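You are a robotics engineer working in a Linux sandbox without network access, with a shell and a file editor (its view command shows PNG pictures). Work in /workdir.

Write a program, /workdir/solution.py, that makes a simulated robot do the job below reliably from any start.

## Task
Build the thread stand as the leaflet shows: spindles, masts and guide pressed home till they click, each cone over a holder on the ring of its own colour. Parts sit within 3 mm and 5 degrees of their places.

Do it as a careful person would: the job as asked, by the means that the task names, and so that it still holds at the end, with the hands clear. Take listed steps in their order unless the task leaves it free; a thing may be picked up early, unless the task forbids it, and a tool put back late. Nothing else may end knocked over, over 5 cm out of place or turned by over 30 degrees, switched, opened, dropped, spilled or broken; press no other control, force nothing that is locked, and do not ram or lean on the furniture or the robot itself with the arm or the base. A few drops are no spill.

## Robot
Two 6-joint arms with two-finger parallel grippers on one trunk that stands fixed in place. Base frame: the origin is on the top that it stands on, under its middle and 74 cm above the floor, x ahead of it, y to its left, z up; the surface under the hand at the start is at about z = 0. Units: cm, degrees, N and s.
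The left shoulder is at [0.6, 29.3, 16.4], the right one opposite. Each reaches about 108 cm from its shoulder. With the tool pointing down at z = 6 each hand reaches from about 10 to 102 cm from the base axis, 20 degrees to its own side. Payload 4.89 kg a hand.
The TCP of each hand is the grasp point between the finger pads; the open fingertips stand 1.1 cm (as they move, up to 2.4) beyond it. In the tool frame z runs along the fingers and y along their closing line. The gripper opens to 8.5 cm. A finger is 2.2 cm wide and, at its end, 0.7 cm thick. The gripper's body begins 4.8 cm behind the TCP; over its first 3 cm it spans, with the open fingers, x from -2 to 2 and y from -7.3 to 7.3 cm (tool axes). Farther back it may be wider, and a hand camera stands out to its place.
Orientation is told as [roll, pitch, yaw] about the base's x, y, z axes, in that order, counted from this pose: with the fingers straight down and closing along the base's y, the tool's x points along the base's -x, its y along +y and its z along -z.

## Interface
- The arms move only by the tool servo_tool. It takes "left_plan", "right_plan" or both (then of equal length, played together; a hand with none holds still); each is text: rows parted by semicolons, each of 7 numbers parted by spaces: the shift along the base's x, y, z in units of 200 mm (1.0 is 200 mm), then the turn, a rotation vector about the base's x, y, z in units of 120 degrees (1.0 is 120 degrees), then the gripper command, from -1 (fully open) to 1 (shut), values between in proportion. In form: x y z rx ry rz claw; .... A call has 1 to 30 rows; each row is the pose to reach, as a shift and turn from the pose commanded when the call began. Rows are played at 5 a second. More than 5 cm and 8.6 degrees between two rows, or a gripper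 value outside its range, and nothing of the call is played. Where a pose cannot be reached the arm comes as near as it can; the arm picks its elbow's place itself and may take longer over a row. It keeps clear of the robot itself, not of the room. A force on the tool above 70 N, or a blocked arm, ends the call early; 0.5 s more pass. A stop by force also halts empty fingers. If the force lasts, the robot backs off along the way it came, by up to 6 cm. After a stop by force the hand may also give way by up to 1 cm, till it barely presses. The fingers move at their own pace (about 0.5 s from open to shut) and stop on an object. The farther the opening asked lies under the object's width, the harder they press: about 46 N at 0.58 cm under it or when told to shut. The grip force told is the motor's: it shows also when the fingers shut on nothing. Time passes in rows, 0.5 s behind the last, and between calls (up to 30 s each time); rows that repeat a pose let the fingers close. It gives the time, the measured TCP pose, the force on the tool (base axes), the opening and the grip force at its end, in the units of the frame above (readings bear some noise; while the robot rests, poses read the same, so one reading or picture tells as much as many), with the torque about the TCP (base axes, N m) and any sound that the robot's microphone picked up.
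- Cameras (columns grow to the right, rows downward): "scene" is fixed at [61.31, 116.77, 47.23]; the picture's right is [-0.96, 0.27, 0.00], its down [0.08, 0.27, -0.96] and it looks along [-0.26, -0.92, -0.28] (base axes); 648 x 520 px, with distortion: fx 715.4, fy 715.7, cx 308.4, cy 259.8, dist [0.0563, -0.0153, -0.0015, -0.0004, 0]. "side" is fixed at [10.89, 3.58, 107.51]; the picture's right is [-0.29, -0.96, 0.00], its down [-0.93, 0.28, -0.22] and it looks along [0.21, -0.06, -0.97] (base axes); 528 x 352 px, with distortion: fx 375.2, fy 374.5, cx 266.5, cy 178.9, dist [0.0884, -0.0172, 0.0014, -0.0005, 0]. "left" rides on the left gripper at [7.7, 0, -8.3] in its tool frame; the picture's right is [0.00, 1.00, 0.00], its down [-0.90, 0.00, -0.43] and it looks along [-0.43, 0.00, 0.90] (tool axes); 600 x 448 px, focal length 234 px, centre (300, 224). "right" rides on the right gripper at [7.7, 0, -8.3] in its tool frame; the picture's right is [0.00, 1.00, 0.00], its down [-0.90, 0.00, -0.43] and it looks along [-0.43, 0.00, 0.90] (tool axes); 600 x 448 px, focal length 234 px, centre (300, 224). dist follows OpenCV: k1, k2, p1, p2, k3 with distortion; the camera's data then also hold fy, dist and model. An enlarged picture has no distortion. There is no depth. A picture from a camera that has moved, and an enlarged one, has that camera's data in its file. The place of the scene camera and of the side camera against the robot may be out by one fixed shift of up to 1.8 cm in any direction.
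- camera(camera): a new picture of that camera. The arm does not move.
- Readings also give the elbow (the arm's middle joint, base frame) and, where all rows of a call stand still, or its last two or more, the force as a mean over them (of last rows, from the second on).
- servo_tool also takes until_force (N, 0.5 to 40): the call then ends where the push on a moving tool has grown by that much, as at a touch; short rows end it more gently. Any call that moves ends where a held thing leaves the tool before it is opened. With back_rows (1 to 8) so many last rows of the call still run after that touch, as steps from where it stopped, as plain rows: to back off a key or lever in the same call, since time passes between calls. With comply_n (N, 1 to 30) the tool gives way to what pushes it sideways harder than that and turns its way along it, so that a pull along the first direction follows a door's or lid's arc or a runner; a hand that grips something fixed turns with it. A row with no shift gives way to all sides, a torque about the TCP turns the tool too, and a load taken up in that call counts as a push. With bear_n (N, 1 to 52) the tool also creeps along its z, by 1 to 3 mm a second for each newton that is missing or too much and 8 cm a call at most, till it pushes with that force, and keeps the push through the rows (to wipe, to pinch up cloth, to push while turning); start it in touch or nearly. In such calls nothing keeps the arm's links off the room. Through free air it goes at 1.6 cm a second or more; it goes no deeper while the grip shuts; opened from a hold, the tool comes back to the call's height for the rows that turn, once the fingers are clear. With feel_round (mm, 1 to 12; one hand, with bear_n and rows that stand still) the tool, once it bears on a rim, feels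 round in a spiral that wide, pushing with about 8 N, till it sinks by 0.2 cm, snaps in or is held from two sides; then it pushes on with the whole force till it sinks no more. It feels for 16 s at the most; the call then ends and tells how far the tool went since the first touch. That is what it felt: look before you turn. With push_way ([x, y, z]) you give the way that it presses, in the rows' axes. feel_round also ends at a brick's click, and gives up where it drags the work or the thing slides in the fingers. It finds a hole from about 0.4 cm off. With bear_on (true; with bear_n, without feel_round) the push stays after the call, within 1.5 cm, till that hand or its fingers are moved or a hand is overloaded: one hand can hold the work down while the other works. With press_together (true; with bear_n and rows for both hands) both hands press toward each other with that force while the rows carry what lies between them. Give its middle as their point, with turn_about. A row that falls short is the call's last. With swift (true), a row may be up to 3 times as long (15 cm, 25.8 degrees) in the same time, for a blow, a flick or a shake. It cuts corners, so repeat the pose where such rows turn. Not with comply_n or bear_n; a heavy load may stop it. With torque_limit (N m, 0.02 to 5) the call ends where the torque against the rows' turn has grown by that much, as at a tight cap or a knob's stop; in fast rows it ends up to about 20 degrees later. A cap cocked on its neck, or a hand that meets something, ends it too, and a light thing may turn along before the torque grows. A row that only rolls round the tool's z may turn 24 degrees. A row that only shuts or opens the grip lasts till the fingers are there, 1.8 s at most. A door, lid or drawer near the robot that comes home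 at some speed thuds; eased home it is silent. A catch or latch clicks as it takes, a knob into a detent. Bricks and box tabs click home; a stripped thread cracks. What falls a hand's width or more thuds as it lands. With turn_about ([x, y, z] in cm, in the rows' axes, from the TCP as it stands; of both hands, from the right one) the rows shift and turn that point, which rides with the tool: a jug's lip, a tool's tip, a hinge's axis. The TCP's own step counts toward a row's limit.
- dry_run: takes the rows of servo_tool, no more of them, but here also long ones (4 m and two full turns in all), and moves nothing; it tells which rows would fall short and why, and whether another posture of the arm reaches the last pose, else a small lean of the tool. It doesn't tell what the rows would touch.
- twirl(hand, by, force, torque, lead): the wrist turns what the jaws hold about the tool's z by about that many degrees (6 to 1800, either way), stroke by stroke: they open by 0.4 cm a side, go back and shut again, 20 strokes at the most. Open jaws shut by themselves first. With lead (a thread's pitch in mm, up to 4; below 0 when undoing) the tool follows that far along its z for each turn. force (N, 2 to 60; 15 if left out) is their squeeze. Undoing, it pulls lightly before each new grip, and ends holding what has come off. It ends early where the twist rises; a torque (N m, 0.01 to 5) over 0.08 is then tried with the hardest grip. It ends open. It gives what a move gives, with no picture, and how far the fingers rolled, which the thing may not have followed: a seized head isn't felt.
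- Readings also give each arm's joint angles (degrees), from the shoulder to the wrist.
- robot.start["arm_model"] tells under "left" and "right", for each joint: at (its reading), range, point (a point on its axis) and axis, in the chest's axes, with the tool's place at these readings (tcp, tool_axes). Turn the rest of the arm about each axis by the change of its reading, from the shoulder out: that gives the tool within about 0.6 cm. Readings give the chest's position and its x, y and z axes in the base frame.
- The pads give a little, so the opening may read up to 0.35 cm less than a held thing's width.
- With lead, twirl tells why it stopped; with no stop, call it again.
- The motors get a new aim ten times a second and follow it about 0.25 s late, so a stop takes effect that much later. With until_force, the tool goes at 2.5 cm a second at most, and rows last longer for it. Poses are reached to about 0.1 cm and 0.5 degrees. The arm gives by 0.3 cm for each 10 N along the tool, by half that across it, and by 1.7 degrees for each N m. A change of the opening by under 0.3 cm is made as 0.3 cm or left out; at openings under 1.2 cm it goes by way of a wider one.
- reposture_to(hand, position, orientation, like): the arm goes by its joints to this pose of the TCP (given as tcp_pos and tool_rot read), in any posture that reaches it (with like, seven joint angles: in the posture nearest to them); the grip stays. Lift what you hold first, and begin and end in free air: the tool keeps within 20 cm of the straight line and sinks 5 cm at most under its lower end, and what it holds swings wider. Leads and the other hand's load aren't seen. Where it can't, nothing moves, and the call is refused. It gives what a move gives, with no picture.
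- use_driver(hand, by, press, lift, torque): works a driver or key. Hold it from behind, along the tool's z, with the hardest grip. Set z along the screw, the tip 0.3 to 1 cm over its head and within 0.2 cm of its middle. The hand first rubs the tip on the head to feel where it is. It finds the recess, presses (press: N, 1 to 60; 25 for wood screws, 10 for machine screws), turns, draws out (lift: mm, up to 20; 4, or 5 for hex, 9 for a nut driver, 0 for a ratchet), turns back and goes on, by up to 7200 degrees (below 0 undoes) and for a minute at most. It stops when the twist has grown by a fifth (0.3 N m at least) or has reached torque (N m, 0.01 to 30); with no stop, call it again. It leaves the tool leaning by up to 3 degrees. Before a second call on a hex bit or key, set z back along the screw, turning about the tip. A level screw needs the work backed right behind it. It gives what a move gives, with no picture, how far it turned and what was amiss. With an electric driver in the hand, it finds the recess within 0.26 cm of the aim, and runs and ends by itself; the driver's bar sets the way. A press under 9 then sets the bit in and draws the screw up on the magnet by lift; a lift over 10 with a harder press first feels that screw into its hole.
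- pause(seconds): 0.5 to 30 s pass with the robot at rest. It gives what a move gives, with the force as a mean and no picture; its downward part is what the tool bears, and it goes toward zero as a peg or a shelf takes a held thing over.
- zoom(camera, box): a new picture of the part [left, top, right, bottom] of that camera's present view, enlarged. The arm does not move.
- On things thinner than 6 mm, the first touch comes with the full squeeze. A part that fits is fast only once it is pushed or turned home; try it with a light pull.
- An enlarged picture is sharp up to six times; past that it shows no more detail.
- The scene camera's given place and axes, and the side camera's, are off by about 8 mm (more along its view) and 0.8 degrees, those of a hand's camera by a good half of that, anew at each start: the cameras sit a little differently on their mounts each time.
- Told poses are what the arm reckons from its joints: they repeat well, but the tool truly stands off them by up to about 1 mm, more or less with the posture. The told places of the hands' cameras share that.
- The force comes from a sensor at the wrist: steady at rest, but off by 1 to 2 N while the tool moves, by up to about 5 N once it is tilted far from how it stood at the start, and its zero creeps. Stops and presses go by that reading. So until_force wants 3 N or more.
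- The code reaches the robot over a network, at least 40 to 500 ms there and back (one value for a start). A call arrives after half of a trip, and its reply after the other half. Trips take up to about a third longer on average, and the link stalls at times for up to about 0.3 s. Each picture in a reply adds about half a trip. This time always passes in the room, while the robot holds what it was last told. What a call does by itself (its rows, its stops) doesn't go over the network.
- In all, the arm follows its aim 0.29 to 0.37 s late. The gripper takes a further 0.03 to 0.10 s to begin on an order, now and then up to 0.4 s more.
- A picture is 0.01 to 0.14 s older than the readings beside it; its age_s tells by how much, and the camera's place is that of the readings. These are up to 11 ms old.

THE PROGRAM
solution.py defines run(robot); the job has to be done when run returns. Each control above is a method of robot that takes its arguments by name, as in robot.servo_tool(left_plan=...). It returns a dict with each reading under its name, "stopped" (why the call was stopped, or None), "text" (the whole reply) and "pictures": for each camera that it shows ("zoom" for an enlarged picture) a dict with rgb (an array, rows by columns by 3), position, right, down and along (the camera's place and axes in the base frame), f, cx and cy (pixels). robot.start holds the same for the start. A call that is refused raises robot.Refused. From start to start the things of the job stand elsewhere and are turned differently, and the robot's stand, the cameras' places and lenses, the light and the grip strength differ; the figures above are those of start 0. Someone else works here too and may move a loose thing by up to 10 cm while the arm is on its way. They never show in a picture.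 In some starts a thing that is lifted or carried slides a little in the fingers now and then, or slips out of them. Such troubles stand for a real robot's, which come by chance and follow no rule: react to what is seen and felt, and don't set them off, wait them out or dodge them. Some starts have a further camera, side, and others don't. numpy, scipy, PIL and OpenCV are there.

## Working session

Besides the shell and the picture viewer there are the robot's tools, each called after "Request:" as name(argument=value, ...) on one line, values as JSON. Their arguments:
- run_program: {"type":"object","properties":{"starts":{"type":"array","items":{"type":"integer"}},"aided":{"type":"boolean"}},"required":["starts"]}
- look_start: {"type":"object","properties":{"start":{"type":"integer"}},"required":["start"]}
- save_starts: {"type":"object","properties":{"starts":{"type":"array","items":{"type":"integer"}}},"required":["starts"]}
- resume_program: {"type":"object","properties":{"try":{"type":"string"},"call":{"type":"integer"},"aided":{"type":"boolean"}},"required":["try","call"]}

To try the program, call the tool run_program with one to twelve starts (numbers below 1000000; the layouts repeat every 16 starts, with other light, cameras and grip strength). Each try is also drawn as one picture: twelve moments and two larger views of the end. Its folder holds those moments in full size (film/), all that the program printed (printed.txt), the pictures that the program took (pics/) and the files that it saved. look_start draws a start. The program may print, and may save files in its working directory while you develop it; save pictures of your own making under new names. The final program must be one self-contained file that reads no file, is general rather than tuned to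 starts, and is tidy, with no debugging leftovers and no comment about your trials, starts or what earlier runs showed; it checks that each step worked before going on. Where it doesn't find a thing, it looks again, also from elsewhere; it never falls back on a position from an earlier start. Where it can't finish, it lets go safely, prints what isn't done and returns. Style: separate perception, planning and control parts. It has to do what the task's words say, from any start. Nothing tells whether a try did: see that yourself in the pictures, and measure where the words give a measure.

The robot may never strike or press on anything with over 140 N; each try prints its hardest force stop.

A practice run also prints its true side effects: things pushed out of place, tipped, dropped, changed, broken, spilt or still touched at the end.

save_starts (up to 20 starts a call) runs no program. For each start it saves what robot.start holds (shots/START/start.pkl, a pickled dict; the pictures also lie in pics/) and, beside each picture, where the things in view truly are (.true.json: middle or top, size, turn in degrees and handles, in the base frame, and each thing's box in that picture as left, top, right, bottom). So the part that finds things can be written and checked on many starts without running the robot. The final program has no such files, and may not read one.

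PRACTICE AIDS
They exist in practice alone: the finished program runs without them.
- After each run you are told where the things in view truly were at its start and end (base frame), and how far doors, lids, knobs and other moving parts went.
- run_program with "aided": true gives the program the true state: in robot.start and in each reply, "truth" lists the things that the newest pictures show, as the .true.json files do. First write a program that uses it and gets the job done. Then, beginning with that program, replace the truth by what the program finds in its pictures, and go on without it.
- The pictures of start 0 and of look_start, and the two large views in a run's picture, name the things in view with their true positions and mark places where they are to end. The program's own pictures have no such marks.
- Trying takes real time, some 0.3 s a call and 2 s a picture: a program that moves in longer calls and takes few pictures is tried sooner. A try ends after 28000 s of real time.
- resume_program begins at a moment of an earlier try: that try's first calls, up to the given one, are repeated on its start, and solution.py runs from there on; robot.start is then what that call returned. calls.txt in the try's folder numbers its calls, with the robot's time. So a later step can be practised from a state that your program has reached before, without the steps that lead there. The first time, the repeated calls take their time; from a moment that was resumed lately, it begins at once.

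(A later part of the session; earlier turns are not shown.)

```bash
cd /workdir && cat src/d_planning.py
```

```text
# =============================================================================
# Planning
# =============================================================================

UPPER_ARM, FOREARM, WRIST_LINK, WRIST_OFFSET, HAND_LENGTH = 42.5, 39.2, 10.0, 13.4, 24.2
COLUMN_BALLS, UPPER_BALLS = 5, 19   # how many of an arm's balls reach up to its shoulder, and to its elbow
WIDE_OPEN = 8.5
CAMERA_PLACE = np.array([7.7, 0, -8.3])
PAD_HALF_LENGTH, PAD_HALF_WIDTH = 1.9, 1.1
POST = np.vstack([[(1, y, z, 5.5) for y, z in product((-1.5, 1.5), (2, 8))],
                  ball_chain((-1.5, 0, 12), (-20, 0, 66), 3.5, 14)])
CRUISE_HEIGHT = 12.5   # nothing swings lower, since a cone may have been set down in the way
HOVER = 3.0            # a part is measured this far over the mouth of its seat
LIFT = 2.5             # a part is first lifted straight up by this much, out of its cup
ROW_SHIFT, ROW_TURN = 4.0, 7.2
LEANS = [0] + [sign * lean for lean in (*range(15, 85, 10), 90, 110, 130, 145) for sign in (-1, 1)]
REGRASP_COST, ODD_GRIP_COST = 110, 12   # costs are counted like degrees of lean

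# The room round the rack, from the middle of its row of spindles.
TO_SIDE_WALL, TO_BACK_WALL, TO_EASEL, TO_EASEL_END, EASEL_TOP = 32.0, 39.5, 19.3, 50.5, 26.5
EASEL_NORMAL = unit(np.array([-26.0, 0, 16.7]))
TIGHTEST_ROOM = make_pose((29.5, -24.5, 0))   # the arms keep to this until the rack has been seen


def hand_axes(yaw, pitch=0.0):
    return turn(UP, yaw) @ turn(LEFT, pitch) @ TOOL_DOWN


def fingertip(opening):
    """How far the fingertips stand beyond the TCP."""
    return np.sqrt(5.7 ** 2 - (opening / 2 - 0.6) ** 2) - 3.3


def pad_balls(opening):
    tip = [(x, 0.4, -0.42, 0.45) for x in (-0.7, 0, 0.7)]
    shank = [(x, 0.7, -back, 0.75) for x, back in product((-0.5, 0.5), (1.4, 2.35, 3.3))]
    half = np.array(tip + shank) + (0, opening / 2, fingertip(opening), 0)
    return np.vstack([half, half * (1, -1, 1, 1)])


def body_balls(opening):
    half = np.array([(0, 1.8 + 0.5 * opening, fingertip(opening) - 5.1, 1.6), (0, 3 + 0.3 * opening, -5, 1.9),
                     (0, 4.2 + 0.12 * opening, -7, 2.2), (0, 1.5, -7, 2.3), (0, 4, -9.5, 2.5),
                     (8.3, 0.8, -10.3, 2.6), (5.5, 1, -12.5, 2.2), (-4.2, 0.8, -11, 2.4)])
    return np.vstack([half, half * (1, -1, 1, 1), ball_chain(-11.5 * UP, -26.5 * UP, 4.4, 5)])


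class Arm:
    """Geometry of the left (side 1) or right (side -1) arm.

    A posture holds its heading, the wrist's reach, the TCP's height and the three wrist angles.
    """

    def __init__(self, side):
        self.side = side
        self.shoulder = np.array([6.0, 42.0 * side, 16.4])

    def posture(self, tool):
        x, y, _ = place(tool, -HAND_LENGTH * UP) - self.shoulder
        reach = np.sqrt(max(x * x + y * y - WRIST_OFFSET ** 2, 0))
        heading = np.degrees(np.arctan2(y, x) + np.arctan2(self.side * WRIST_OFFSET, reach))
        axes = turn(UP, -heading) @ tool[:3, :3] @ TOOL_DOWN
        angles = np.arctan2([axes[0, 2], -axes[1, 2], axes[1, 0]], [axes[2, 2], norm(axes[1, :2]), axes[1, 1]])
        return np.array([heading, reach, tool[2, 3], *np.degrees(angles)])

    def tool(self, posture):
        heading, reach, height, pitch, bank, roll = posture
        axes = turn(UP, heading) @ turn(LEFT, pitch) @ turn(AHEAD, bank) @ hand_axes(roll)
        wrist = self.shoulder + turn(UP, heading) @ (reach, -self.side * WRIST_OFFSET, 0)
        return make_pose([*(wrist + HAND_LENGTH * axes[:, 2])[:2], height], axes)

    def outward(self, tool):
        return turn(UP, self.posture(tool)[0])[:, 0]

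    def links(self, tool):
        """Balls of the arm up to the forearm, balls of the wrist, and whether the joints allow it."""
        heading, reach, _, pitch, bank, roll = self.posture(tool)
        frame = make_pose(self.shoulder, turn(UP, heading))
        inward = -self.side * LEFT
        wrist = place(inv(frame) @ tool, -HAND_LENGTH * UP)
        end = wrist - WRIST_LINK * turn(LEFT, pitch)[:, 0] - WRIST_OFFSET * inward
        bend = np.arccos(np.clip((end @ end - UPPER_ARM ** 2 - FOREARM ** 2) / (2 * UPPER_ARM * FOREARM), -1, 1))
        lift = np.arctan2(end[0], end[2]) - np.arctan2(FOREARM * np.sin(bend), UPPER_ARM + FOREARM * np.cos(bend))
        lift, bend = np.degrees([lift, bend])
        elbow = UPPER_ARM * turn(LEFT, lift)[:, 2]
        allowed = (reach > 8 and 15 < bend < 161 and lift > -85 and -55 < lift + bend - pitch < 260
                   and abs(bank) < 66 and abs(roll) < 171 and abs(heading) < 130)
        arm = np.vstack([axis_balls((-15, 7.6)), ball_chain(-10 * UP, 1.5 * UP, 6.3, 4),
                         ball_chain(4 * inward, 15.8 * inward, 6.3, 4),
                         ball_chain(13.8 * inward, elbow + 13.8 * inward, 5.4, 10),
                         ball_chain(elbow + 1.5 * inward, elbow + 15 * inward, 6.1, 4),
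                         ball_chain(elbow + 0.7 * inward, end + 0.7 * inward, 4.3, 10)])
        joints = np.vstack([ball_chain(end - 1.3 * inward, end + WRIST_OFFSET * inward, 4.4, 5),
                            ball_chain(end + WRIST_OFFSET * inward, wrist, 4.8, 3)])
        return place_balls(frame, arm), place_balls(frame, joints), allowed

    def balls(self, tool, opening):
        hand = np.vstack([pad_balls(opening), body_balls(opening)])
        return np.vstack([*self.links(tool)[:2], place_balls(tool, hand)])

    def swing(self, start, goal):
        """Poses that lead round the arm's own column from one pose to another."""
        first, last = self.posture(start), self.posture(goal)
        return in_rows(lambda share: self.tool(first + share * (last - first)), ROW_SHIFT)


def in_rows(pose_at, step):
    """Poses along a path, near enough to each other to be played as rows."""
    probes = [pose_at(share) for share in np.linspace(0, 1, 7)]
    twists = np.array([twist_between(a, b, a[:3, 3]) for a, b in zip(probes, probes[1:])])
    count = 1 + int(6 * max(norm(twists[:, :3], axis=1).max() / step, norm(twists[:, 3:], axis=1).max() / ROW_TURN))
    return [pose_at((k + 1) / count) for k in range(count)]


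def straight(start, goal, step=ROW_SHIFT):
    twist = twist_between(start, goal, start[:3, 3])
    return in_rows(lambda share: twisted(start, share * twist, start[:3, 3]), step)


@dataclass(eq=False)
class Seat:
    """A place on the stand for one part."""
    kind: Kind
    offset: np.ndarray
    colour: str = None
    filled: bool = False

    def takes(self, part):
        return part.kind is self.kind and part.colour in (None, self.colour)

    def __str__(self):
        return self.kind.name + (f" on the {self.colour} ring" if self.colour else "")


class Bench:
    """What is known of the stand, the loose parts and the room."""

    def __init__(self):
        self.base = None
        self.seats = []
        self.loose = []
        self.doubtful_seats = []   # free seats into which a lost part may have fallen
        self.empty_cups = NO_BALLS
        self.rack = TIGHTEST_ROOM

    def lay_out_seats(self, ring_colours):
        for kind in LEAFLET_ORDER:
            places = zip(RING_CENTRES, ring_colours) if kind in ON_RINGS else [(np.zeros(3), None)]
            self.seats += [Seat(kind, centre + kind.home * UP, colour) for centre, colour in places]

    def free_seats(self, kind):
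        return [seat for seat in self.seats if seat.kind is kind and not seat.filled]

    def seated(self, seat):
        return Part(seat.kind, self.base @ make_pose(seat.offset), seat.colour if seat.kind is CONE else None)

    def stand_shape(self):
        """The stand as built so far. Parts that sit with play only hide what lies behind them."""
        shape = Shape().join(BASE.shape, np.eye(4))
        for seat in self.seats:
            if seat.filled:
                shape.join(seat.kind.shape, make_pose(seat.offset), with_edges=seat.kind.clicks)
        return shape

    def loose_balls(self, but=None):
        return np.vstack([NO_BALLS] + [part.balls for part in self.loose if part is not but])

    def part_balls(self, but=None):
        return np.vstack([self.loose_balls(but)] + [self.seated(seat).balls for seat in self.seats if seat.filled])

    def view_blockers(self, but=None):
        return np.vstack([self.part_balls(but), place_balls(self.base, SOCKET_BALLS)])

    def balls(self, but=None):
        base = NO_BALLS if self.base is None else place_balls(self.base, BASE.balls)
        unseen = [self.seated(seat).balls for seat in self.doubtful_seats]
        return np.vstack([base, self.empty_cups, self.part_balls(but), *unseen])

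    def has_room_for(self, part):
        """Whether a part can be there: neither in the bench nor in a known part."""
        return part.corners[:, 2].min() > -0.8 and gap(part.balls, self.loose_balls()) > -1.4 * part.balls[:, 3].min()

    def take(self, part):
        self.loose.remove(part)
        if part.in_cup:
            self.empty_cups = np.vstack([self.empty_cups, place_balls(part.pose, axis_balls((0.3, 1.5)))])

    def off_plate(self, point):
        """How far a point lies beside the plate; below zero if it is over it."""
        return abs(place(inv(self.base), point)[:2]).max() - PLATE_HALF

    def locate_rack(self):
        """Places the room by the row of spindles, once all of them have been seen standing in it."""
        feet = np.array([part.pose[:3, 3] for part in self.loose if part.kind is SPINDLE]).reshape(-1, 3)
        if len(feet) == len(RING_CENTRES) and np.ptp(feet[:, 0]) < 3:
            yaw = -np.degrees(np.polyfit(feet[:, 1], feet[:, 0], 1)[0])
            self.rack = make_pose(feet.mean(axis=0) * (1, 1, 0), turn(UP, yaw))

    def missing(self):
        """Kinds and colours of the parts that are needed but not known, the most striking first."""
        needed = Counter((seat.kind, self.seated(seat).colour) for seat in self.seats if not seat.filled)
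        known = Counter((part.kind, part.colour) for part in self.loose)
        return sorted(needed - known, key=lambda wanted: SEARCH_ORDER.index(wanted[0]))


def room_gaps(rack, balls):
    """Free space between each ball and the walls and the leaflet's easel."""
    points = place(inv(rack), balls[:, :3])
    x, y, z = points.T
    easel = np.max([(points - TO_EASEL * AHEAD) @ EASEL_NORMAL, y - TO_EASEL_END, z - EASEL_TOP], axis=0)
    return np.min([y + TO_SIDE_WALL, TO_BACK_WALL - x, easel], axis=0) - balls[:, 3]


@dataclass
class Space:
    """The free space of one arm."""
    arm: Arm
    things: np.ndarray
    other_arm: np.ndarray
    rack: np.ndarray

    def clearance(self, tool, opening, load=NO_BALLS):
        """Least free space round the arm at this pose, less a margin from walls and from the robot."""
        arm, wrist, allowed = self.arm.links(tool)
        if not allowed:
            return -np.inf
        body = place_balls(tool, body_balls(opening))
        hand = np.vstack([body, place_balls(tool, pad_balls(opening))])
        load = place_balls(tool, load)
        whole = np.vstack([arm, wrist, hand, load])
        floor = min((balls[:, 2] - balls[:, 3]).min() for balls in (body, wrist))
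        itself = min(gap(hand, arm) - 2.7, gap(wrist, arm[:UPPER_BALLS]) - 3.7, gap(load, arm) - 2.6,
                     gap(whole, POST) - 1.8, gap(whole, self.other_arm) - 3.0)
        things = min(gap(np.vstack([hand, load]), self.things),
                     gap(np.vstack([arm[COLUMN_BALLS:], wrist]), self.things) - 1.8)
        return min(things, 4 * itself, room_gaps(self.rack, whole).min() - 0.7, floor - PLATE_TOP)

    def least_clearance(self, poses, opening):
        least = np.inf
        for pose in poses:
            if least > 0:
                least = min(least, self.clearance(pose, opening))
        return least

    def is_clear(self, poses, opening, load, least):
        return all(self.clearance(pose, opening, load) >= least for pose in poses)

    def way_up(self, pose, opening, load, height):
        """The end of a clear straight way that brings hand and load to this height, or None."""
        balls = place_balls(pose, np.vstack([pad_balls(opening), body_balls(opening), load]))
        rise = max(0.0, height - (balls[:, 2] - balls[:, 3]).min())
        least = min(0.2, self.clearance(pose, opening, load) - 0.4)
        outward = self.arm.outward(pose)
        for way in (UP, UP - 2 * pose[:3, 2], 2 * UP + outward, UP + outward, UP + 2 * outward):
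            top = shifted(pose, way * rise / way[2])
            if self.is_clear(straight(pose, top, 1.5), opening, load, least):
                return top
        return None

    def route(self, start, goal, openings, load=NO_BALLS):
        """Legs of a clear way (up, across and down), or None. The opening changes after the first leg."""
        opening = openings[1]
        if self.clearance(goal, opening, load) < 0:
            return None
        hand = np.vstack([pad_balls(opening), body_balls(opening), load])
        for height in CRUISE_HEIGHT + np.array([0, 4, 8, 13, 18, 24]):
            out, over = self.way_up(start, openings[0], load, height), self.way_up(goal, opening, load, height)
            if out is None or over is None:
                return None
            across = self.arm.swing(out, over)
            least = min(0.5, *(self.clearance(pose, opening, load) - 0.3 for pose in (out, over)))
            if (all(gap(place_balls(pose, hand), self.things) > 2.0 for pose in across)
                    and self.is_clear(across, opening, load, least)):
                return [straight(start, out, 3.0), across, straight(over, goal, 3.0)]
        return None


def tightness(clearance):
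    """Cost of a pose that leaves little room."""
    return np.inf if clearance < 0.05 else 30 / min(clearance + 0.2, 2.0) - 15


def plumbed(part):
    """The part's pose, set upright if it nearly is, and rolled onto a side if it lies."""
    if part.lies:
        roll = np.degrees(np.arctan2(part.pose[2, 1], part.pose[2, 0]))
        return part.pose @ make_pose(axes=turn(UP, (roll + 45) % 90 - 45))
    if part.tilt > 6:
        return part.pose
    twist = np.concatenate([np.zeros(3), np.degrees(np.cross(part.pose[:3, 2], UP))])
    return twisted(part.pose, twist, place(part.pose, part.kind.grips[0].height * UP))


def spins(is_round):
    return range(0, 360, 15 if is_round else 90)


def grip_pose(grip, lean):
    """Pose of the tool in the frame of a part that it grips, leaning about its closing line."""
    axes = hand_axes(0, lean)
    pads = grip.height + PAD_HALF_LENGTH * abs(axes[2, 2]) + 0.9 * abs(axes[2, 0])
    return make_pose(pads * UP + (PAD_HALF_LENGTH - fingertip(grip.width)) * axes[:, 2], axes)


def grasp(part, grip, spin, lean):
    """The tool pose that grips a part, with the fingertips clear of what it rests on."""
    tool = plumbed(part) @ make_pose(axes=turn(UP, spin)) @ grip_pose(grip, lean)
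    tips = place(tool, [(x * PAD_HALF_WIDTH, y * (grip.gape / 2 + 0.7), fingertip(grip.width))
                        for x, y in product((-1, 1), repeat=2)])
    floor = part.corners[:, 2].min()
    if part.lies:
        floor = max(floor, place(part.pose, (grip.height + 1.2) * UP)[2] - grip.width / 2)
    return shifted(tool, max(0.0, floor + 0.1 - tips[:, 2].min()) * UP)


def grasps(part, grip, lean):
    """The grasps round a part's axis that come from above and close nearly level."""
    tools = [grasp(part, grip, spin, lean) for spin in spins(part.kind.is_round and not part.lies)]
    return [tool for tool in tools if tool[2, 2] < -0.25 and abs(tool[2, 1]) < (0.3 if part.kind.is_round else 0.6)]


def nearest_grasp(part, grip, tool):
    """The grasp of a part, as it now lies, that is most like this one."""
    axes = plumbed(part)[:3, :3].T @ tool[:3, :3] @ TOOL_DOWN
    spin, lean = np.degrees(np.arctan2([-axes[0, 1], -axes[2, 0]], [axes[1, 1], axes[2, 2]]))
    return grasp(part, grip, spin if part.kind.is_round and not part.lies else 90 * round(spin / 90), lean)


def stand_off(part, tool):
    """The pose above a grasp at which the fingertips are well clear of the part."""
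    depth = part.corners[:, 2].max() - place(tool, fingertip(0.0) * UP)[2]
    return shifted(tool, (depth + 2.5) * UP)


def over_seat(kind, tool, height=HOVER):
    """The pose that holds a part this far over the mouth of its seat, from the one that seats it."""
    return shifted(tool, (kind.mouth - kind.home + height) * UP)


def seatings(space, seated, in_hand, gape):
    """(cost, tool pose) for each way to hold a part on its seat, the best first."""
    options = []
    for spin in spins(seated.kind.is_round):
        tool = seated.pose @ make_pose(axes=turn(UP, spin)) @ inv(in_hand)
        room = space.least_clearance([tool, over_seat(seated.kind, tool)], gape)
        options.append((tightness(room) + 4 * (1 + tool[0, 0]), tool))
    return sorted((option for option in options if option[0] < np.inf), key=lambda option: option[0])


def nearest_seating(seated, tool, in_hand):
    """The tool pose that seats a held part with the least turn about its axis."""
    return spun_like(seated.pose, tool @ in_hand, seated.kind.is_round) @ inv(in_hand)


def priced_grasps(space, part, seated, grip, lean):
    """(cost, tool pose) for the grasps of this kind that an arm can make.

    Those with which the part cannot be seated, but only put down elsewhere, cost much.
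    """
    options = []
    for tool in grasps(part, grip, lean):
        _, reach, *_, roll = space.arm.posture(tool)
        room = space.least_clearance([tool, *straight(tool, stand_off(part, tool), 2.5)], grip.gape)
        if tightness(room) < np.inf:
            options.append((tightness(room) + 60 * abs(tool[2, 1]) + 0.06 * abs(roll) + 0.1 * abs(reach - 35), tool))
    ways_to_seat = options and seatings(space, seated, inv(options[0][1]) @ plumbed(part), grip.gape)
    onward, slant = (ways_to_seat[0][0], abs(lean)) if ways_to_seat else (REGRASP_COST, 0)
    return [(cost + onward + max(slant, angle_between(tool[:3, 2], -UP)), tool) for cost, tool in options]


def grasp_options(space, part, seated, limit=np.inf):
    """Yields (cost, tool pose, grip) for the grasps that cost less than the limit, the best first."""
    families = [(ODD_GRIP_COST * rank + min(abs(lean), REGRASP_COST), rank, lean)
                for rank in range(len(part.kind.grips)) for lean in LEANS]
    options = []
    for least, rank, lean in sorted(family for family in families if family[0] < limit):
        while options and options[0][0] < least:
            yield options.pop(0)
        grip = part.kind.grips[rank]
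        options += [(cost + ODD_GRIP_COST * rank, tool, grip)
                    for cost, tool in priced_grasps(space, part, seated, grip, lean)]
        options.sort(key=lambda option: option[0])
    yield from (option for option in options if option[0] < limit)


def best_grasp(space, start, part, seated, failed, limit):
    """The best grasp option that has a way in and out and is unlike the failed ones, or None."""
    for cost, tool, grip in grasp_options(space, part, seated, limit):
        load = place_balls(inv(tool) @ part.pose, part.kind.balls)
        if (not any(is_near(tool, other, 1.2, 15.0) for other in failed)
                and space.way_up(shifted(tool, LIFT * UP), grip.width, load, CRUISE_HEIGHT + 4) is not None
                and space.route(start, stand_off(part, tool), (grip.gape, grip.gape))):
            return cost, tool, grip
    return None


def put_down_poses(space, held, gape):
    """Tool poses that stand a held part on a free spot of the bench or, failing that, lay it there."""
    places = np.array(list(product(range(16, 48, 5), range(-30, 31, 5), [1.0], [0.0])))
    room = np.minimum([gap(spot[None], np.vstack([space.things, POST])) for spot in places],
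                      room_gaps(space.rack, places))
    upright = np.degrees(np.arctan2(held.pose[0, 2], -held.pose[2, 2]))
    pitches = [upright - 90, upright + 90] if held.kind.at_first.in_cup else [upright, upright - 90, upright + 90]
    for pitch, spot, roll in product(pitches, places[np.argsort(-room)[:8]], (0, 80, -80, 160, -160)):
        axes = hand_axes(space.arm.posture(make_pose(spot[:3], TOOL_DOWN))[0] + roll, pitch)
        tool = make_pose([*(spot[:2] - (axes @ held.middle)[:2]), -(held.corners @ axes[2]).min()], axes)
        if abs(pitch) < 80 and space.clearance(tool, gape, held.balls) > 0:
            yield tool


def viewing_pose(target, height, yaw, pitch):
    """Tool pose at this height from which the hand's camera has a point in the clear."""
    axes = hand_axes(yaw, pitch)
    eye, sight = axes @ CAMERA_PLACE, axes @ (-0.3, 0, 1)
    return make_pose(target - eye - sight * (target[2] - height - eye[2]) / sight[2], axes)


def calibration_poses(arm, base):
    return [viewing_pose(base[:3, 3], 20, yaw * arm.side, pitch)
            for yaw, pitch in ((-115, -15), (-55, 25), (10, -15), (80, 10))]


def lookouts(arm):
    """Poses from which a hand looks over its side of the bench, the most telling first."""
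    return [viewing_pose(np.array([x, y * arm.side, 0]), height, yaw * arm.side, pitch)
            for x, y, height, yaw, pitch in ((28, 29, 29, 0, 5), (16, 26, 28, -45, 30), (44, 14, 30, -20, 20),
                                             (22, 40, 26, -10, 30), (46, 36, 28, 0, 25), (16, 8, 28, -30, 30))]


def close_lookouts(arm, point):
    """For each of several directions, the poses from which a hand looks at a place, the nearest first."""
    return [[viewing_pose(point * (1, 1, 0), height, yaw * arm.side, pitch) for height in (20, 26, 32)]
            for yaw, pitch in ((-20, 15), (-100, -15), (0, 45), (70, -10), (0, -15), (-90, 45))]


def second_lookouts(space, point, eye):
    """Yields those of the close lookouts that are free and see a point from another side than this eye."""
    for poses in close_lookouts(space.arm, point):
        poses = [pose for pose in poses if space.clearance(pose, WIDE_OPEN) > 0
                 and angle_between(unit(place(pose, CAMERA_PLACE) - point), unit(eye - point)) > 22]
        if poses:
            yield poses


def watch_poses(arm, base):
    """Poses from which an idle hand watches the stand from its own side, the best first."""
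    x, y, _ = np.zeros(3) if base is None else base[:3, 3]
    return [make_pose((max(x, 35), y + arm.side * distance, 35), hand_axes(-90 * arm.side, -15))
            for distance in (34, 31, 28, 25, 22)]
```

```bash
cd /workdir && cat src/e_control.py
```

```text
# =============================================================================
# Control
# =============================================================================

ROWS_PER_CALL = 15
SIDE_STIFFNESS = 60.0   # N for each cm that the arm gives sideways
EMPTY = 0.4             # fingers that are shut farther hold nothing
STILL = np.zeros(6)


class Setback(Exception):
    """A step has not worked."""


class Lost(Setback):
    """A part is no longer where it was."""

    def __init__(self, why, place):
        super().__init__(why)
        self.place = place


class Stuck(Exception):
    """The job cannot be finished."""


class Link:
    """The robot's controls, its latest readings and whether it has heard a click."""

    def __init__(self, robot):
        self.robot = robot
        self.readings = robot.start
        self.clicked = False

    def call(self, control, **arguments):
        try:
            reply = getattr(self.robot, control)(**arguments)
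        except self.robot.Refused as refusal:
            raise Setback(f"the robot refused a call ({refusal})") from refusal
        self.readings = {**self.readings, **reply}
        self.clicked |= any(word in str(reply.get("heard")) for word in ("snap", "click"))
        return reply


class Hand:
    """Moves one arm, works its fingers and takes pictures with its camera."""

    def __init__(self, link, name):
        self.link, self.name = link, name
        self.arm = Arm(1 if name == "left" else -1)
        self.mount = np.eye(4)
        self.finder = View(link.readings["pictures"][name], self.mount)
        self.camera = inv(self.pose) @ self.finder.told
        self.asked_opening = self.opening
        self.held = None   # the part in the fingers, with its pose in the tool frame
        self.grip = None

    def _read(self, what):
        return np.array(self.link.readings[f"{self.name}_{what}"], float)

    @property
    def pose(self):
        axes = Rotation.from_euler("xyz", self._read("tool_rot"), degrees=True).as_matrix()
        return make_pose(self._read("tcp_pos"), axes @ TOOL_DOWN)

    @property
    def force(self):
        return self._read("force")

    @property
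    def opening(self):
        return float(np.clip(self._read("opening"), 0, WIDE_OPEN))

    @property
    def balls(self):
        return self.arm.balls(self.pose, self.opening)

    @property
    def load(self):
        return self.held.balls if self.held else NO_BALLS

    @property
    def carried(self):
        """The held part with its pose in the base frame."""
        return replace(self.held, pose=self.pose @ self.held.pose)

    def box_round(self, points, margin):
        self.finder.pose = self.pose @ self.camera @ self.mount
        return self.finder.box_round(points, margin)

    def picture(self, box=None):
        if box is None:
            return View(self.link.call("camera", camera=self.name)["pictures"][self.name], self.mount)
        return View(self.link.call("zoom", camera=self.name, box=box)["pictures"]["zoom"], self.mount)

    def play(self, twists, **options):
        """Plays rows, each a twist from the present pose; tells why they were stopped, if they were."""
        claw = 1 - 2 * self.asked_opening / WIDE_OPEN
        rows = (" ".join(f"{value:.5f}" for value in (*twist[:3] / 20, *twist[3:] / 120, claw)) for twist in twists)
        stopped = self.link.call("servo_tool", **{f"{self.name}_plan": ";".join(rows)}, **options)["stopped"]
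        if self.held and self.opening < EMPTY:
            raise Lost("it has slipped from the fingers", self.release().middle)
        if self.held and "left the tool" in str(stopped):
            self.play([STILL] * 3)
        return stopped

    def follow(self, poses, **options):
        for first in range(0, len(poses), ROWS_PER_CALL):
            start = self.pose
            stopped = self.play([twist_between(start, pose, start[:3, 3])
                                 for pose in poses[first:first + ROWS_PER_CALL]], **options)
            if stopped:
                return stopped
        return None

    def go(self, poses):
        """Follows poses through free air."""
        goal = poses[-1]
        if is_near(self.pose, goal, 0.05, 0.2):
            return
        stopped = self.follow(poses)
        if not stopped and not is_near(self.pose, goal, 0.3, 1.5) and is_near(self.pose, goal, 3.0, 8.0):
            stopped = self.follow(straight(self.pose, goal))
        if stopped or not is_near(self.pose, goal, 0.6, 2.5):
            raise Setback(stopped or f"the {self.name} arm fell short of a pose")

    def go_straight(self, goal):
        self.go(straight(self.pose, goal, 1.5))

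    def feel_toward(self, goal, force, step=0.4):
        """Goes toward a pose till it meets this force; tells whether it has met it."""
        return bool(self.follow(straight(self.pose, goal, step), until_force=force))

    def feel_for_hole(self):
        self.play([STILL] * 3, bear_n=10, feel_round=5, push_way=[0, 0, -1])

    def give_way(self, force):
        """Shifts sideways by as much as this force has bent the arm."""
        self.play([np.concatenate([force[:2] / SIDE_STIFFNESS, np.zeros(4)])])

    def bear_down(self, force):
        self.play([STILL] * 8, bear_n=force)

    def set_opening(self, opening):
        if opening != self.asked_opening:
            self.asked_opening = opening
            self.play([STILL] * 3)

    def close_on(self, part, grip):
        self.set_opening(0.0)
        opening = self.opening
        if abs(opening - grip.width) > 0.3 + 0.12 * grip.width:
            self.set_opening(grip.gape)
            raise Setback(f"the fingers shut to {opening:.1f} cm, which is not its width")
        self.held, self.grip = Part(part.kind, inv(self.pose) @ plumbed(part), part.colour), grip

    def release(self):
        """Opens the fingers; gives the part where it was let go."""
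        part, self.held = self.carried, None
        self.set_opening(self.grip.gape)
        return part


class Rig:
    """Both hands at the bench: moves them clear of all that is known, and looks through them."""

    def __init__(self, robot):
        self.link = Link(robot)
        self.hands = [Hand(self.link, "right"), Hand(self.link, "left")]
        self.bench = Bench()

    def other(self, hand):
        return self.hands[hand is self.hands[0]]

    def space(self, hand, but=None):
        return Space(hand.arm, self.bench.balls(but), self.other(hand).balls, self.bench.rack)

    def space_to_take(self, hand, part):
        """The space that a hand will have for taking a part, once the other one is parked."""
        other = self.other(hand)
        alone = replace(self.space(other), other_arm=NO_BALLS)
        parked = next((pose for pose in watch_poses(other.arm, self.bench.base)
                       if alone.clearance(pose, WIDE_OPEN) > 0), other.pose)
        return replace(self.space(hand, part), other_arm=other.arm.balls(parked, WIDE_OPEN))

    def travel(self, hand, goals, opening=None):
        """Goes to the first of these poses to which there is a clear way; tells whether there was one.

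        The fingers take the given opening once they are up in free air.
        """
        openings = hand.opening, hand.opening if opening is None else opening
        for goal in goals:
            legs = self.space(hand).route(hand.pose, goal, openings, hand.load)
            if legs:
                up, across, down = legs
                hand.go(up)
                if opening is not None:
                    hand.set_opening(opening)
                hand.go(across)
                hand.go(down)
                return True
        return False

    def park(self, hand):
        goals = watch_poses(hand.arm, self.bench.base)
        return is_near(hand.pose, goals[0], 1.0, 2.0) or self.travel(hand, goals, None if hand.held else WIDE_OPEN)

    def park_both(self):
        return all([self.park(hand) for hand in self.hands + self.hands[:1]][1:])

    def make_room_for(self, hand):
        return self.park(self.other(hand)) or self.park_both()

    def blockers(self, things):
        return np.vstack([things, POST] + [hand.balls for hand in self.hands])

    def look(self, hand, box, hidden_by):
        view = hand.picture(box)
        view.blockers = self.blockers(hidden_by)
        return view

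    def look_at(self, hand, points, margin, hidden_by):
        return self.look(hand, hand.box_round(points, margin), hidden_by)
```

```bash
cd /workdir && cat src/f_job.py
```

```text
# =============================================================================
# The job
# =============================================================================

IN_FINGERS = np.array([0.6, 0.15, 0.6, 4.0, 8.0, 4.0])
ON_SEAT = np.array([0.5, 0.5, 0.1, 0.5, 0.5, 5.0])
ATTEMPTS = 12
SEAT_TOLERANCE = 0.22


@dataclass
class Sighting:
    """A part as a single view shows it."""
    part: Part
    cue: Cue
    view: View
    support: float


class Scout:
    """Finds and measures things, and keeps the bench up to date."""

    def __init__(self, rig):
        self.rig, self.bench = rig, rig.bench
        self.dismissed = []
        self.vain_searches = 0

    def visit(self, hand, poses):
        rig = self.rig
        return rig.travel(hand, poses, WIDE_OPEN) or rig.make_room_for(hand) and rig.travel(hand, poses, WIDE_OPEN)

    def tour(self, near=None):
        """Yields a hand at each lookout: by doubtful seats, round this place, then all over the bench."""
        hands, stops = self.rig.hands, []
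        if self.bench.doubtful_seats:
            stops += [(hand, watch_poses(hand.arm, self.bench.base)) for hand in hands]
        if near is not None:
            hand = max(hands, key=lambda hand: hand.arm.side * near[1])
            stops += [(hand, poses) for poses in close_lookouts(hand.arm, near)]
        stops += [(hand, [pose]) for poses in zip(*(lookouts(hand.arm) for hand in hands))
                  for hand, pose in zip(hands, poses)]
        return (hand for hand, poses in stops if self.visit(hand, poses))

    def find_base(self):
        for hand in chain(self.rig.hands, self.tour()):
            for spot in spots(self.rig.look(hand, None, NO_BALLS), BASE, BASE.at_first)[:3]:
                view = self.rig.look_at(hand, spot[None], 13.0, NO_BALLS)
                pose, support = recognise(BASE, BASE.at_first, view, spot)
                if support > BASE.at_first.proof:
                    self.bench.base = pose
                    return
        raise Setback("it is nowhere to be seen")

    def calibrate_cameras(self):
        """Looks at the bare base from all round: this places cameras and base, and shows the colours."""
        votes = []
        for hand in self.rig.hands:
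            self.rig.make_room_for(hand)
            corners = place(self.bench.base, BASE.shape.corners)
            views = [self.rig.look_at(hand, corners, 0.5, NO_BALLS)
                     for pose in calibration_poses(hand.arm, self.bench.base) if self.rig.travel(hand, [pose])]
            mount, base, good = calibrate(views, self.bench.base)
            if good < 2:
                raise Setback(f"the {hand.name} camera has had no good look at it")
            hand.mount, self.bench.base = mount, base
            votes += [ring_colours(view, base) for view in views]
        votes = [colours for colours in votes if set(colours) == set(COLOUR_HUES)]
        if not votes:
            raise Setback("the colours of its rings cannot be told apart")
        self.bench.lay_out_seats(max(votes, key=votes.count))

    def examine(self, hand, spot, kind, cue, colour):
        """Enlarges a spot; gives the sighting if such a part may well be there."""
        extent = norm(kind.shape.corners - cue.height * UP, axis=1).max()
        view = self.rig.look_at(hand, spot[None], extent + cue.slack + 0.5, self.bench.view_blockers())
        pose, support = recognise(kind, cue, view, spot)
        if support > LIKELY and colour in (None, colour_at(view, place(pose, circle(2.0, 4.4)))):
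            part = Part(kind, pose, colour, cue.in_cup)
            if self.bench.has_room_for(part):
                return Sighting(part, cue, view, support)
        return None

    def leads(self, view, kind, cue, colour):
        """Spots in a view that nothing known explains; those followed up before come last."""
        height = cue.floor + cue.height * cue.stances[0][2, 2] + cue.radius / 2
        found = [view.at_height(spot, height) for spot in spots(view, kind, cue, colour)]
        view = copy(view)
        view.blockers = self.bench.part_balls()
        found = [spot for spot in found
                 if view.sees(spot[None]) and room_gaps(self.bench.rack, np.append(spot, 0)[None]) > -0.5]
        return sorted(found, key=lambda spot: sum(cue is its_cue and norm(spot - other) < 1.5
                                                  for its_cue, other in self.dismissed))

    def sightings(self, hand, view, kind, cue, colour, also_on_plate):
        """Follows up the leads that a view gives to parts of one kind, till several have led nowhere."""
        misses = Counter()
        for spot in self.leads(view, kind, cue, colour):
            floor = max(cue.floor, PLATE_TOP)
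            raised = view.at_height(spot, spot[2] + floor - cue.floor)
            at_plate = self.bench.off_plate(raised) < 0.8
            if misses[at_plate] > 2 or at_plate and (cue.in_cup or not also_on_plate):
                continue
            if self.bench.off_plate(raised) < 0:
                sighting = self.examine(hand, raised, kind, replace(cue, floor=floor), colour)
            else:
                sighting = self.examine(hand, spot, kind, cue, colour)
            if sighting:
                yield sighting
            else:
                misses[at_plate] += 1
                self.dismissed.append((cue, spot))

    def survey(self):
        """Finds the parts as they stand at first."""
        bench = self.bench
        for hand in self.tour():
            view = self.rig.look(hand, None, NO_BALLS)
            for kind, colour in bench.missing():
                for sighting in self.sightings(hand, view, kind, kind.at_first, colour, also_on_plate=False):
                    if sighting.support > kind.at_first.proof:
                        bench.loose.append(sighting.part)
                    if (kind, colour) not in bench.missing():
                        break
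                bench.locate_rack()
            if not bench.missing():
                return

    def look_round(self, hand, kind, colour):
        """Yields what may be a missing part, as seen from where the hand is."""
        yield from filter(None, (self.examine(hand, self.bench.seated(seat).pose[:3, 3], kind, seat_cue(kind), colour)
                                 for seat in self.bench.doubtful_seats))
        for box in (MIDDLE_BOX, None):
            view = self.rig.look(hand, box, NO_BALLS)
            for cue in kind.astray:
                yield from self.sightings(hand, view, kind, cue, colour, also_on_plate=True)

    def verify(self, hand, sighting):
        """Looks at a sighting from other sides; notes the part, and tells so, if it is real."""
        part, first = sighting.part, sighting.view
        self.bench.loose.append(part)
        visits = (hand for hand in (hand, self.rig.other(hand))
                  for poses in islice(second_lookouts(self.rig.space(hand), part.middle, first.eye), 2)
                  if self.visit(hand, poses))
        for hand in islice(visits, 3 if sighting.support > sighting.cue.proof else 1):
            second = self.rig.look_at(hand, part.corners, 2.5, self.bench.view_blockers(but=part))
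            pose, supports = triangulate(part, sighting.cue, first, second)
            if min(supports) > LIKELY and np.mean(supports) > VERIFIED:
                part.pose = pose
                return True
        self.bench.loose.remove(part)
        return False

    def find_from_here(self, hand, wanted):
        found = []
        for sighting in self.look_round(hand, wanted.kind, wanted.colour):
            found.append(sighting)
            if sighting.support > BEYOND_DOUBT:
                break
        return any(self.verify(hand, sighting) for sighting in sorted(found, key=lambda each: -each.support)[:2])

    def search(self, wanted, near):
        """Seeks a part like this one, however it has come to rest, also on the free seats."""
        bench = self.bench
        bench.doubtful_seats = [seat for seat in bench.free_seats(wanted.kind)
                                if near is None or norm((bench.seated(seat).middle - near)[:2]) < 5]
        try:
            found = any(self.find_from_here(hand, wanted) for hand in self.tour(near))
        finally:
            bench.doubtful_seats = []
        self.vain_searches = 0 if found else self.vain_searches + 1
        if self.vain_searches > 1:
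            raise Stuck(f"a {wanted.kind.name} is nowhere to be seen")

    def confirm(self, hand, part, earlier=()):
        """Measures a loose part anew from close by, and forgets it if it has gone."""
        view = self.rig.look_at(hand, part.corners, 1.5, self.bench.view_blockers(but=part))
        pose, supports = track(part.in_cup or part.kind.shape, [*earlier, view], part.pose, RESTING)
        if max(supports) < CONFIRMED or supports[-1] < TRACED:
            self.bench.loose.remove(part)
            raise Lost("it is no longer where it was seen", part.middle)
        part.pose = pose
        return view

    def measure_stand(self, hand, part):
        """Places the stand anew as this hand sees it; gives the other hand's view of it and of the part."""
        bench, shape = self.bench, self.bench.stand_shape()
        hidden_by = np.vstack([bench.loose_balls(), part.balls])
        for margin in (0.0, 11.0, 0.0):
            corners = place(bench.base, shape.corners)
            front = self.rig.look_at(hand, corners, margin, hidden_by)
            side = self.rig.look_at(self.rig.other(hand), np.vstack([corners, part.corners]), margin, hidden_by)
            pose, supports = locate_stand(shape, front, side, bench.base, margin + 1.5)
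            if max(supports) > CONFIRMED:
                bench.base = pose
                if not margin:
                    return side
        raise Setback("the stand is no longer where it was seen")

    def measure_on_stand(self, hand, part, doubt, frame=None):
        """Pose of a part at the stand and its best support, as both hands see it against the stand."""
        side = self.measure_stand(hand, part)
        side.blockers = self.rig.blockers(self.bench.part_balls(but=part))
        close = self.rig.look_at(hand, part.corners, 1.0, self.bench.part_balls(but=part))
        pose, supports = track(part.kind.shape, [side, close], part.pose, doubt, frame)
        return pose, max(supports)

    def measure_held(self, hand):
        pose, support = self.measure_on_stand(hand, hand.carried, IN_FINGERS, hand.pose)
        if support < TRACED:
            raise Setback("it cannot be made out in the fingers")
        hand.held.pose = inv(hand.pose) @ pose

    def measure_released(self, hand, part):
        part.pose, support = self.measure_on_stand(hand, part, ON_SEAT)
        if support < CONFIRMED:
            self.bench.loose.remove(part)
            raise Lost("it is not to be seen on its seat", part.middle)


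class Builder:
    """Takes the parts and sets them on the stand."""

    def __init__(self, robot):
        self.rig = Rig(robot)
        self.bench = self.rig.bench
        self.scout = Scout(self.rig)
        self.failed_grasps = []
        self.misses = 0
        self.lost_at = None

    def choose(self, seat):
        """The part for a seat, with the hand, the tool pose and the grip that take it best.

        What lies on the plate is in the way, and is taken first.
        """
        parts = [part for part in self.bench.loose if seat.takes(part)]
        for group in ([part for part in parts if self.bench.off_plate(part.middle) < 0], parts):
            limit, best = np.inf, None
            for part in group:
                for hand in sorted(self.rig.hands, key=lambda hand: -hand.arm.side * part.middle[1]):
                    option = best_grasp(self.rig.space_to_take(hand, part), hand.pose, part,
                                        self.bench.seated(seat), self.failed_grasps, limit)
                    if option:
                        limit, best = option[0], (part, hand, *option[1:])
            if best:
                return best
        self.failed_grasps = []
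        raise Setback("neither hand can get at it" if parts else "it has not been found")

    def pick(self, seat):
        part, hand, tool, grip = self.choose(seat)
        self.rig.make_room_for(hand)
        self.failed_grasps.append(tool)
        if not self.rig.travel(hand, [stand_off(part, tool)], grip.gape):
            raise Setback("the way to it is blocked")
        first = self.scout.confirm(hand, part)
        tool = self.failed_grasps[-1] = nearest_grasp(part, grip, tool)
        hand.go_straight(shifted(stand_off(part, tool), -1.2 * UP))
        if hand.feel_toward(shifted(tool, -0.6 * part.lies * UP), 6) or part.lies:
            if hand.pose[2, 3] > tool[2, 3] + 1.0:
                raise Setback("the fingers met something on the way down")
            hand.go_straight(shifted(hand.pose, (0.08 + fingertip(grip.width) - fingertip(grip.gape)) * UP))
        self.scout.confirm(hand, part, [first])
        if not is_near(tool, nearest_grasp(part, grip, tool), 0.7, 8.0):
            self.failed_grasps.pop()
            raise Setback("it lies otherwise than it seemed from above")
        hand.close_on(part, grip)
        self.bench.take(part)
        self.rig.link.clicked = False
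        if hand.feel_toward(shifted(hand.pose, LIFT * UP), 25, 0.5):
            self.let_go(hand)
            raise Setback("it is caught on something")
        self.failed_grasps.pop()
        return hand

    def let_go(self, hand):
        part = hand.release()
        self.bench.loose.append(part)
        return part

    def put_down(self, hand, tools):
        if not self.rig.travel(hand, (shifted(tool, LIFT * UP) for tool in tools)):
            raise Setback("there is no room to put it down")
        hand.feel_toward(shifted(hand.pose, -(LIFT + 1.0) * UP), 4, 0.25)
        hand.go_straight(stand_off(self.let_go(hand), hand.pose))

    def put_down_for_regrasp(self, hand, seat):
        """Puts the held part down, if possible so that it can then be taken to its seat."""
        space, held = self.rig.space(hand), hand.held
        tools = list(put_down_poses(space, held, hand.grip.gape))
        handy = (tool for tool in tools if any(grasp_options(space, replace(held, pose=tool @ held.pose),
                                                             self.bench.seated(seat), REGRASP_COST)))
        self.put_down(hand, chain(handy, tools))

    def line_up(self, hand, seat):
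        """Brings the held part over its seat; gives the tool pose that seats it."""
        for _ in range(3):
            options = seatings(self.rig.space(hand), self.bench.seated(seat), hand.held.pose, hand.grip.gape)
            if not self.rig.travel(hand, [over_seat(seat.kind, tool) for _, tool in options]):
                self.put_down_for_regrasp(hand, seat)
                raise Setback("it had to be put down for another grasp")
            self.scout.measure_held(hand)
            tool = nearest_seating(self.bench.seated(seat), hand.pose, hand.held.pose)
            if is_near(hand.pose, over_seat(seat.kind, tool), 1.0, 6.0):
                return tool
        raise Setback("it keeps shifting in the fingers")

    def lower(self, hand, seat, tool):
        """Lets the part down into or over its seat till it rests there."""
        hand.go_straight(over_seat(seat.kind, tool, 0.9))
        hand.go_straight(over_seat(seat.kind, tool, 0.4))
        weight = hand.force
        for force in (5, 10, 10, 12):
            hand.feel_toward(shifted(hand.pose, (tool[2, 3] - 0.3 - hand.pose[2, 3]) * UP), force, 0.25)
            height = hand.pose[2, 3] - tool[2, 3]
            if height < 0.45 or self.rig.link.clicked:
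                return
            if height < seat.kind.mouth - seat.kind.home - 0.15:
                hand.give_way(hand.force - weight)
            elif self.misses:
                hand.feel_for_hole()
            else:
                break
        self.misses += 1
        raise Setback("it does not go onto its seat")

    def press_in_grip(self, hand):
        for force in (12, 22, 32):
            if self.rig.link.clicked or not hand.feel_toward(shifted(hand.pose, -(0.5 + force / 25) * UP), force, 0.13):
                return

    def press_from_above(self, hand, part):
        """Presses a part that stands in its seat with the shut fingertips."""
        under_tips = make_pose((part.kind.length + fingertip(0.0)) * UP, TOOL_DOWN)
        options = seatings(self.rig.space(hand, part), part, under_tips, 0.0)
        if not self.rig.travel(hand, [shifted(tool, 1.5 * UP) for _, tool in options], 0.0):
            raise Setback("the way to its top is blocked")
        if hand.feel_toward(shifted(hand.pose, -2.2 * UP), 5):
            for force in (25, 38, 52):
                if not self.rig.link.clicked:
                    hand.bear_down(force)
        hand.go_straight(shifted(hand.pose, 3.0 * UP))

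    def set_down(self, hand, seat):
        tool = self.line_up(hand, seat)
        self.lower(hand, seat, tool)
        drift = (hand.pose[:3, 3] - tool[:3, 3]) * (1, 1, 0)
        if seat.kind.clicks:
            self.press_in_grip(hand)
        elif norm(drift) > 0.07:
            hand.feel_toward(shifted(hand.pose, -drift), 3)
        part = self.let_go(hand)
        part.pose = self.bench.seated(seat).pose
        hand.go_straight(stand_off(part, hand.pose))
        if not seat.kind.clicks:
            self.scout.measure_released(hand, part)
        elif not self.rig.link.clicked:
            self.press_from_above(hand, part)

    def accept_seated(self, kind):
        """Counts a loose part that sits right on a free seat as built in."""
        for seat, part in product(self.bench.free_seats(kind), list(self.bench.loose)):
            off = part.middle - self.bench.seated(seat).middle
            if kind.clicks:
                sits = self.rig.link.clicked and norm(off) < 1.0
            else:
                sits = norm(off[:2]) < SEAT_TOLERANCE and abs(off[2]) < 0.3 and part.tilt < 5
            if sits and seat.takes(part):
                self.bench.loose.remove(part)
                seat.filled, self.rig.link.clicked = True, False

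    def back_off(self):
        """Raises each hand that is near something; outward too, if the arm is in its own way."""
        for hand in self.rig.hands:
            start = hand.pose
            if self.rig.space(hand).clearance(start, hand.opening, hand.load) < 1.0:
                for way in (UP, UP + hand.arm.outward(start)):
                    if hand.feel_toward(shifted(start, 3 * way), 25, 0.5) or hand.pose[2, 3] > start[2, 3] + 2:
                        break

    def attempt(self, seat):
        """Tries to fill a seat, starting from whatever state the last attempt has left."""
        self.back_off()
        hand = next((hand for hand in self.rig.hands if hand.held), None)
        if not hand and (self.lost_at is not None or not any(map(seat.takes, self.bench.loose))):
            self.scout.search(self.bench.seated(seat), self.lost_at)
            self.lost_at = None
            self.accept_seated(seat.kind)
        if not seat.filled:
            self.set_down(hand or self.pick(seat), seat)

    def fill(self, seat):
        self.failed_grasps, self.misses = [], 0
        for _ in range(ATTEMPTS):
            try:
                self.attempt(seat)
            except Setback as setback:
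                print(f"{seat}: {setback}")
                if isinstance(setback, Lost):
                    self.lost_at = setback.place
            self.accept_seated(seat.kind)
            if seat.filled:
                return
        raise Stuck(f"the {seat} could not be set")

    def get_bearings(self):
        for _ in range(3):
            try:
                self.rig.park_both()
                if not self.bench.seats:
                    self.scout.find_base()
                    self.scout.calibrate_cameras()
                self.scout.survey()
                return
            except Setback as setback:
                print(f"base: {setback}")
        raise Stuck("the base could not be measured")

    def build(self):
        self.get_bearings()
        for seat in self.bench.seats:
            if not seat.filled:
                self.fill(seat)

    def withdraw(self):
        """Puts down whatever is still held and takes both hands clear."""
        for _ in range(3):
            try:
                self.back_off()
                for hand in self.rig.hands:
                    if hand.held:
                        self.put_down(hand, put_down_poses(self.rig.space(hand), hand.held, hand.grip.gape))
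                if self.rig.park_both():
                    return
            except Setback as setback:
                print(f"withdrawing: {setback}")


def run(robot):
    builder = Builder(robot)
    try:
        builder.build()
        print("The thread stand is built.")
    except Stuck as reason:
        left = [str(seat) for seat in builder.bench.seats if not seat.filled]
        print(f"Stopped, since {reason}. Not done: {', '.join(left) or 'everything'}.")
    builder.withdraw()
```

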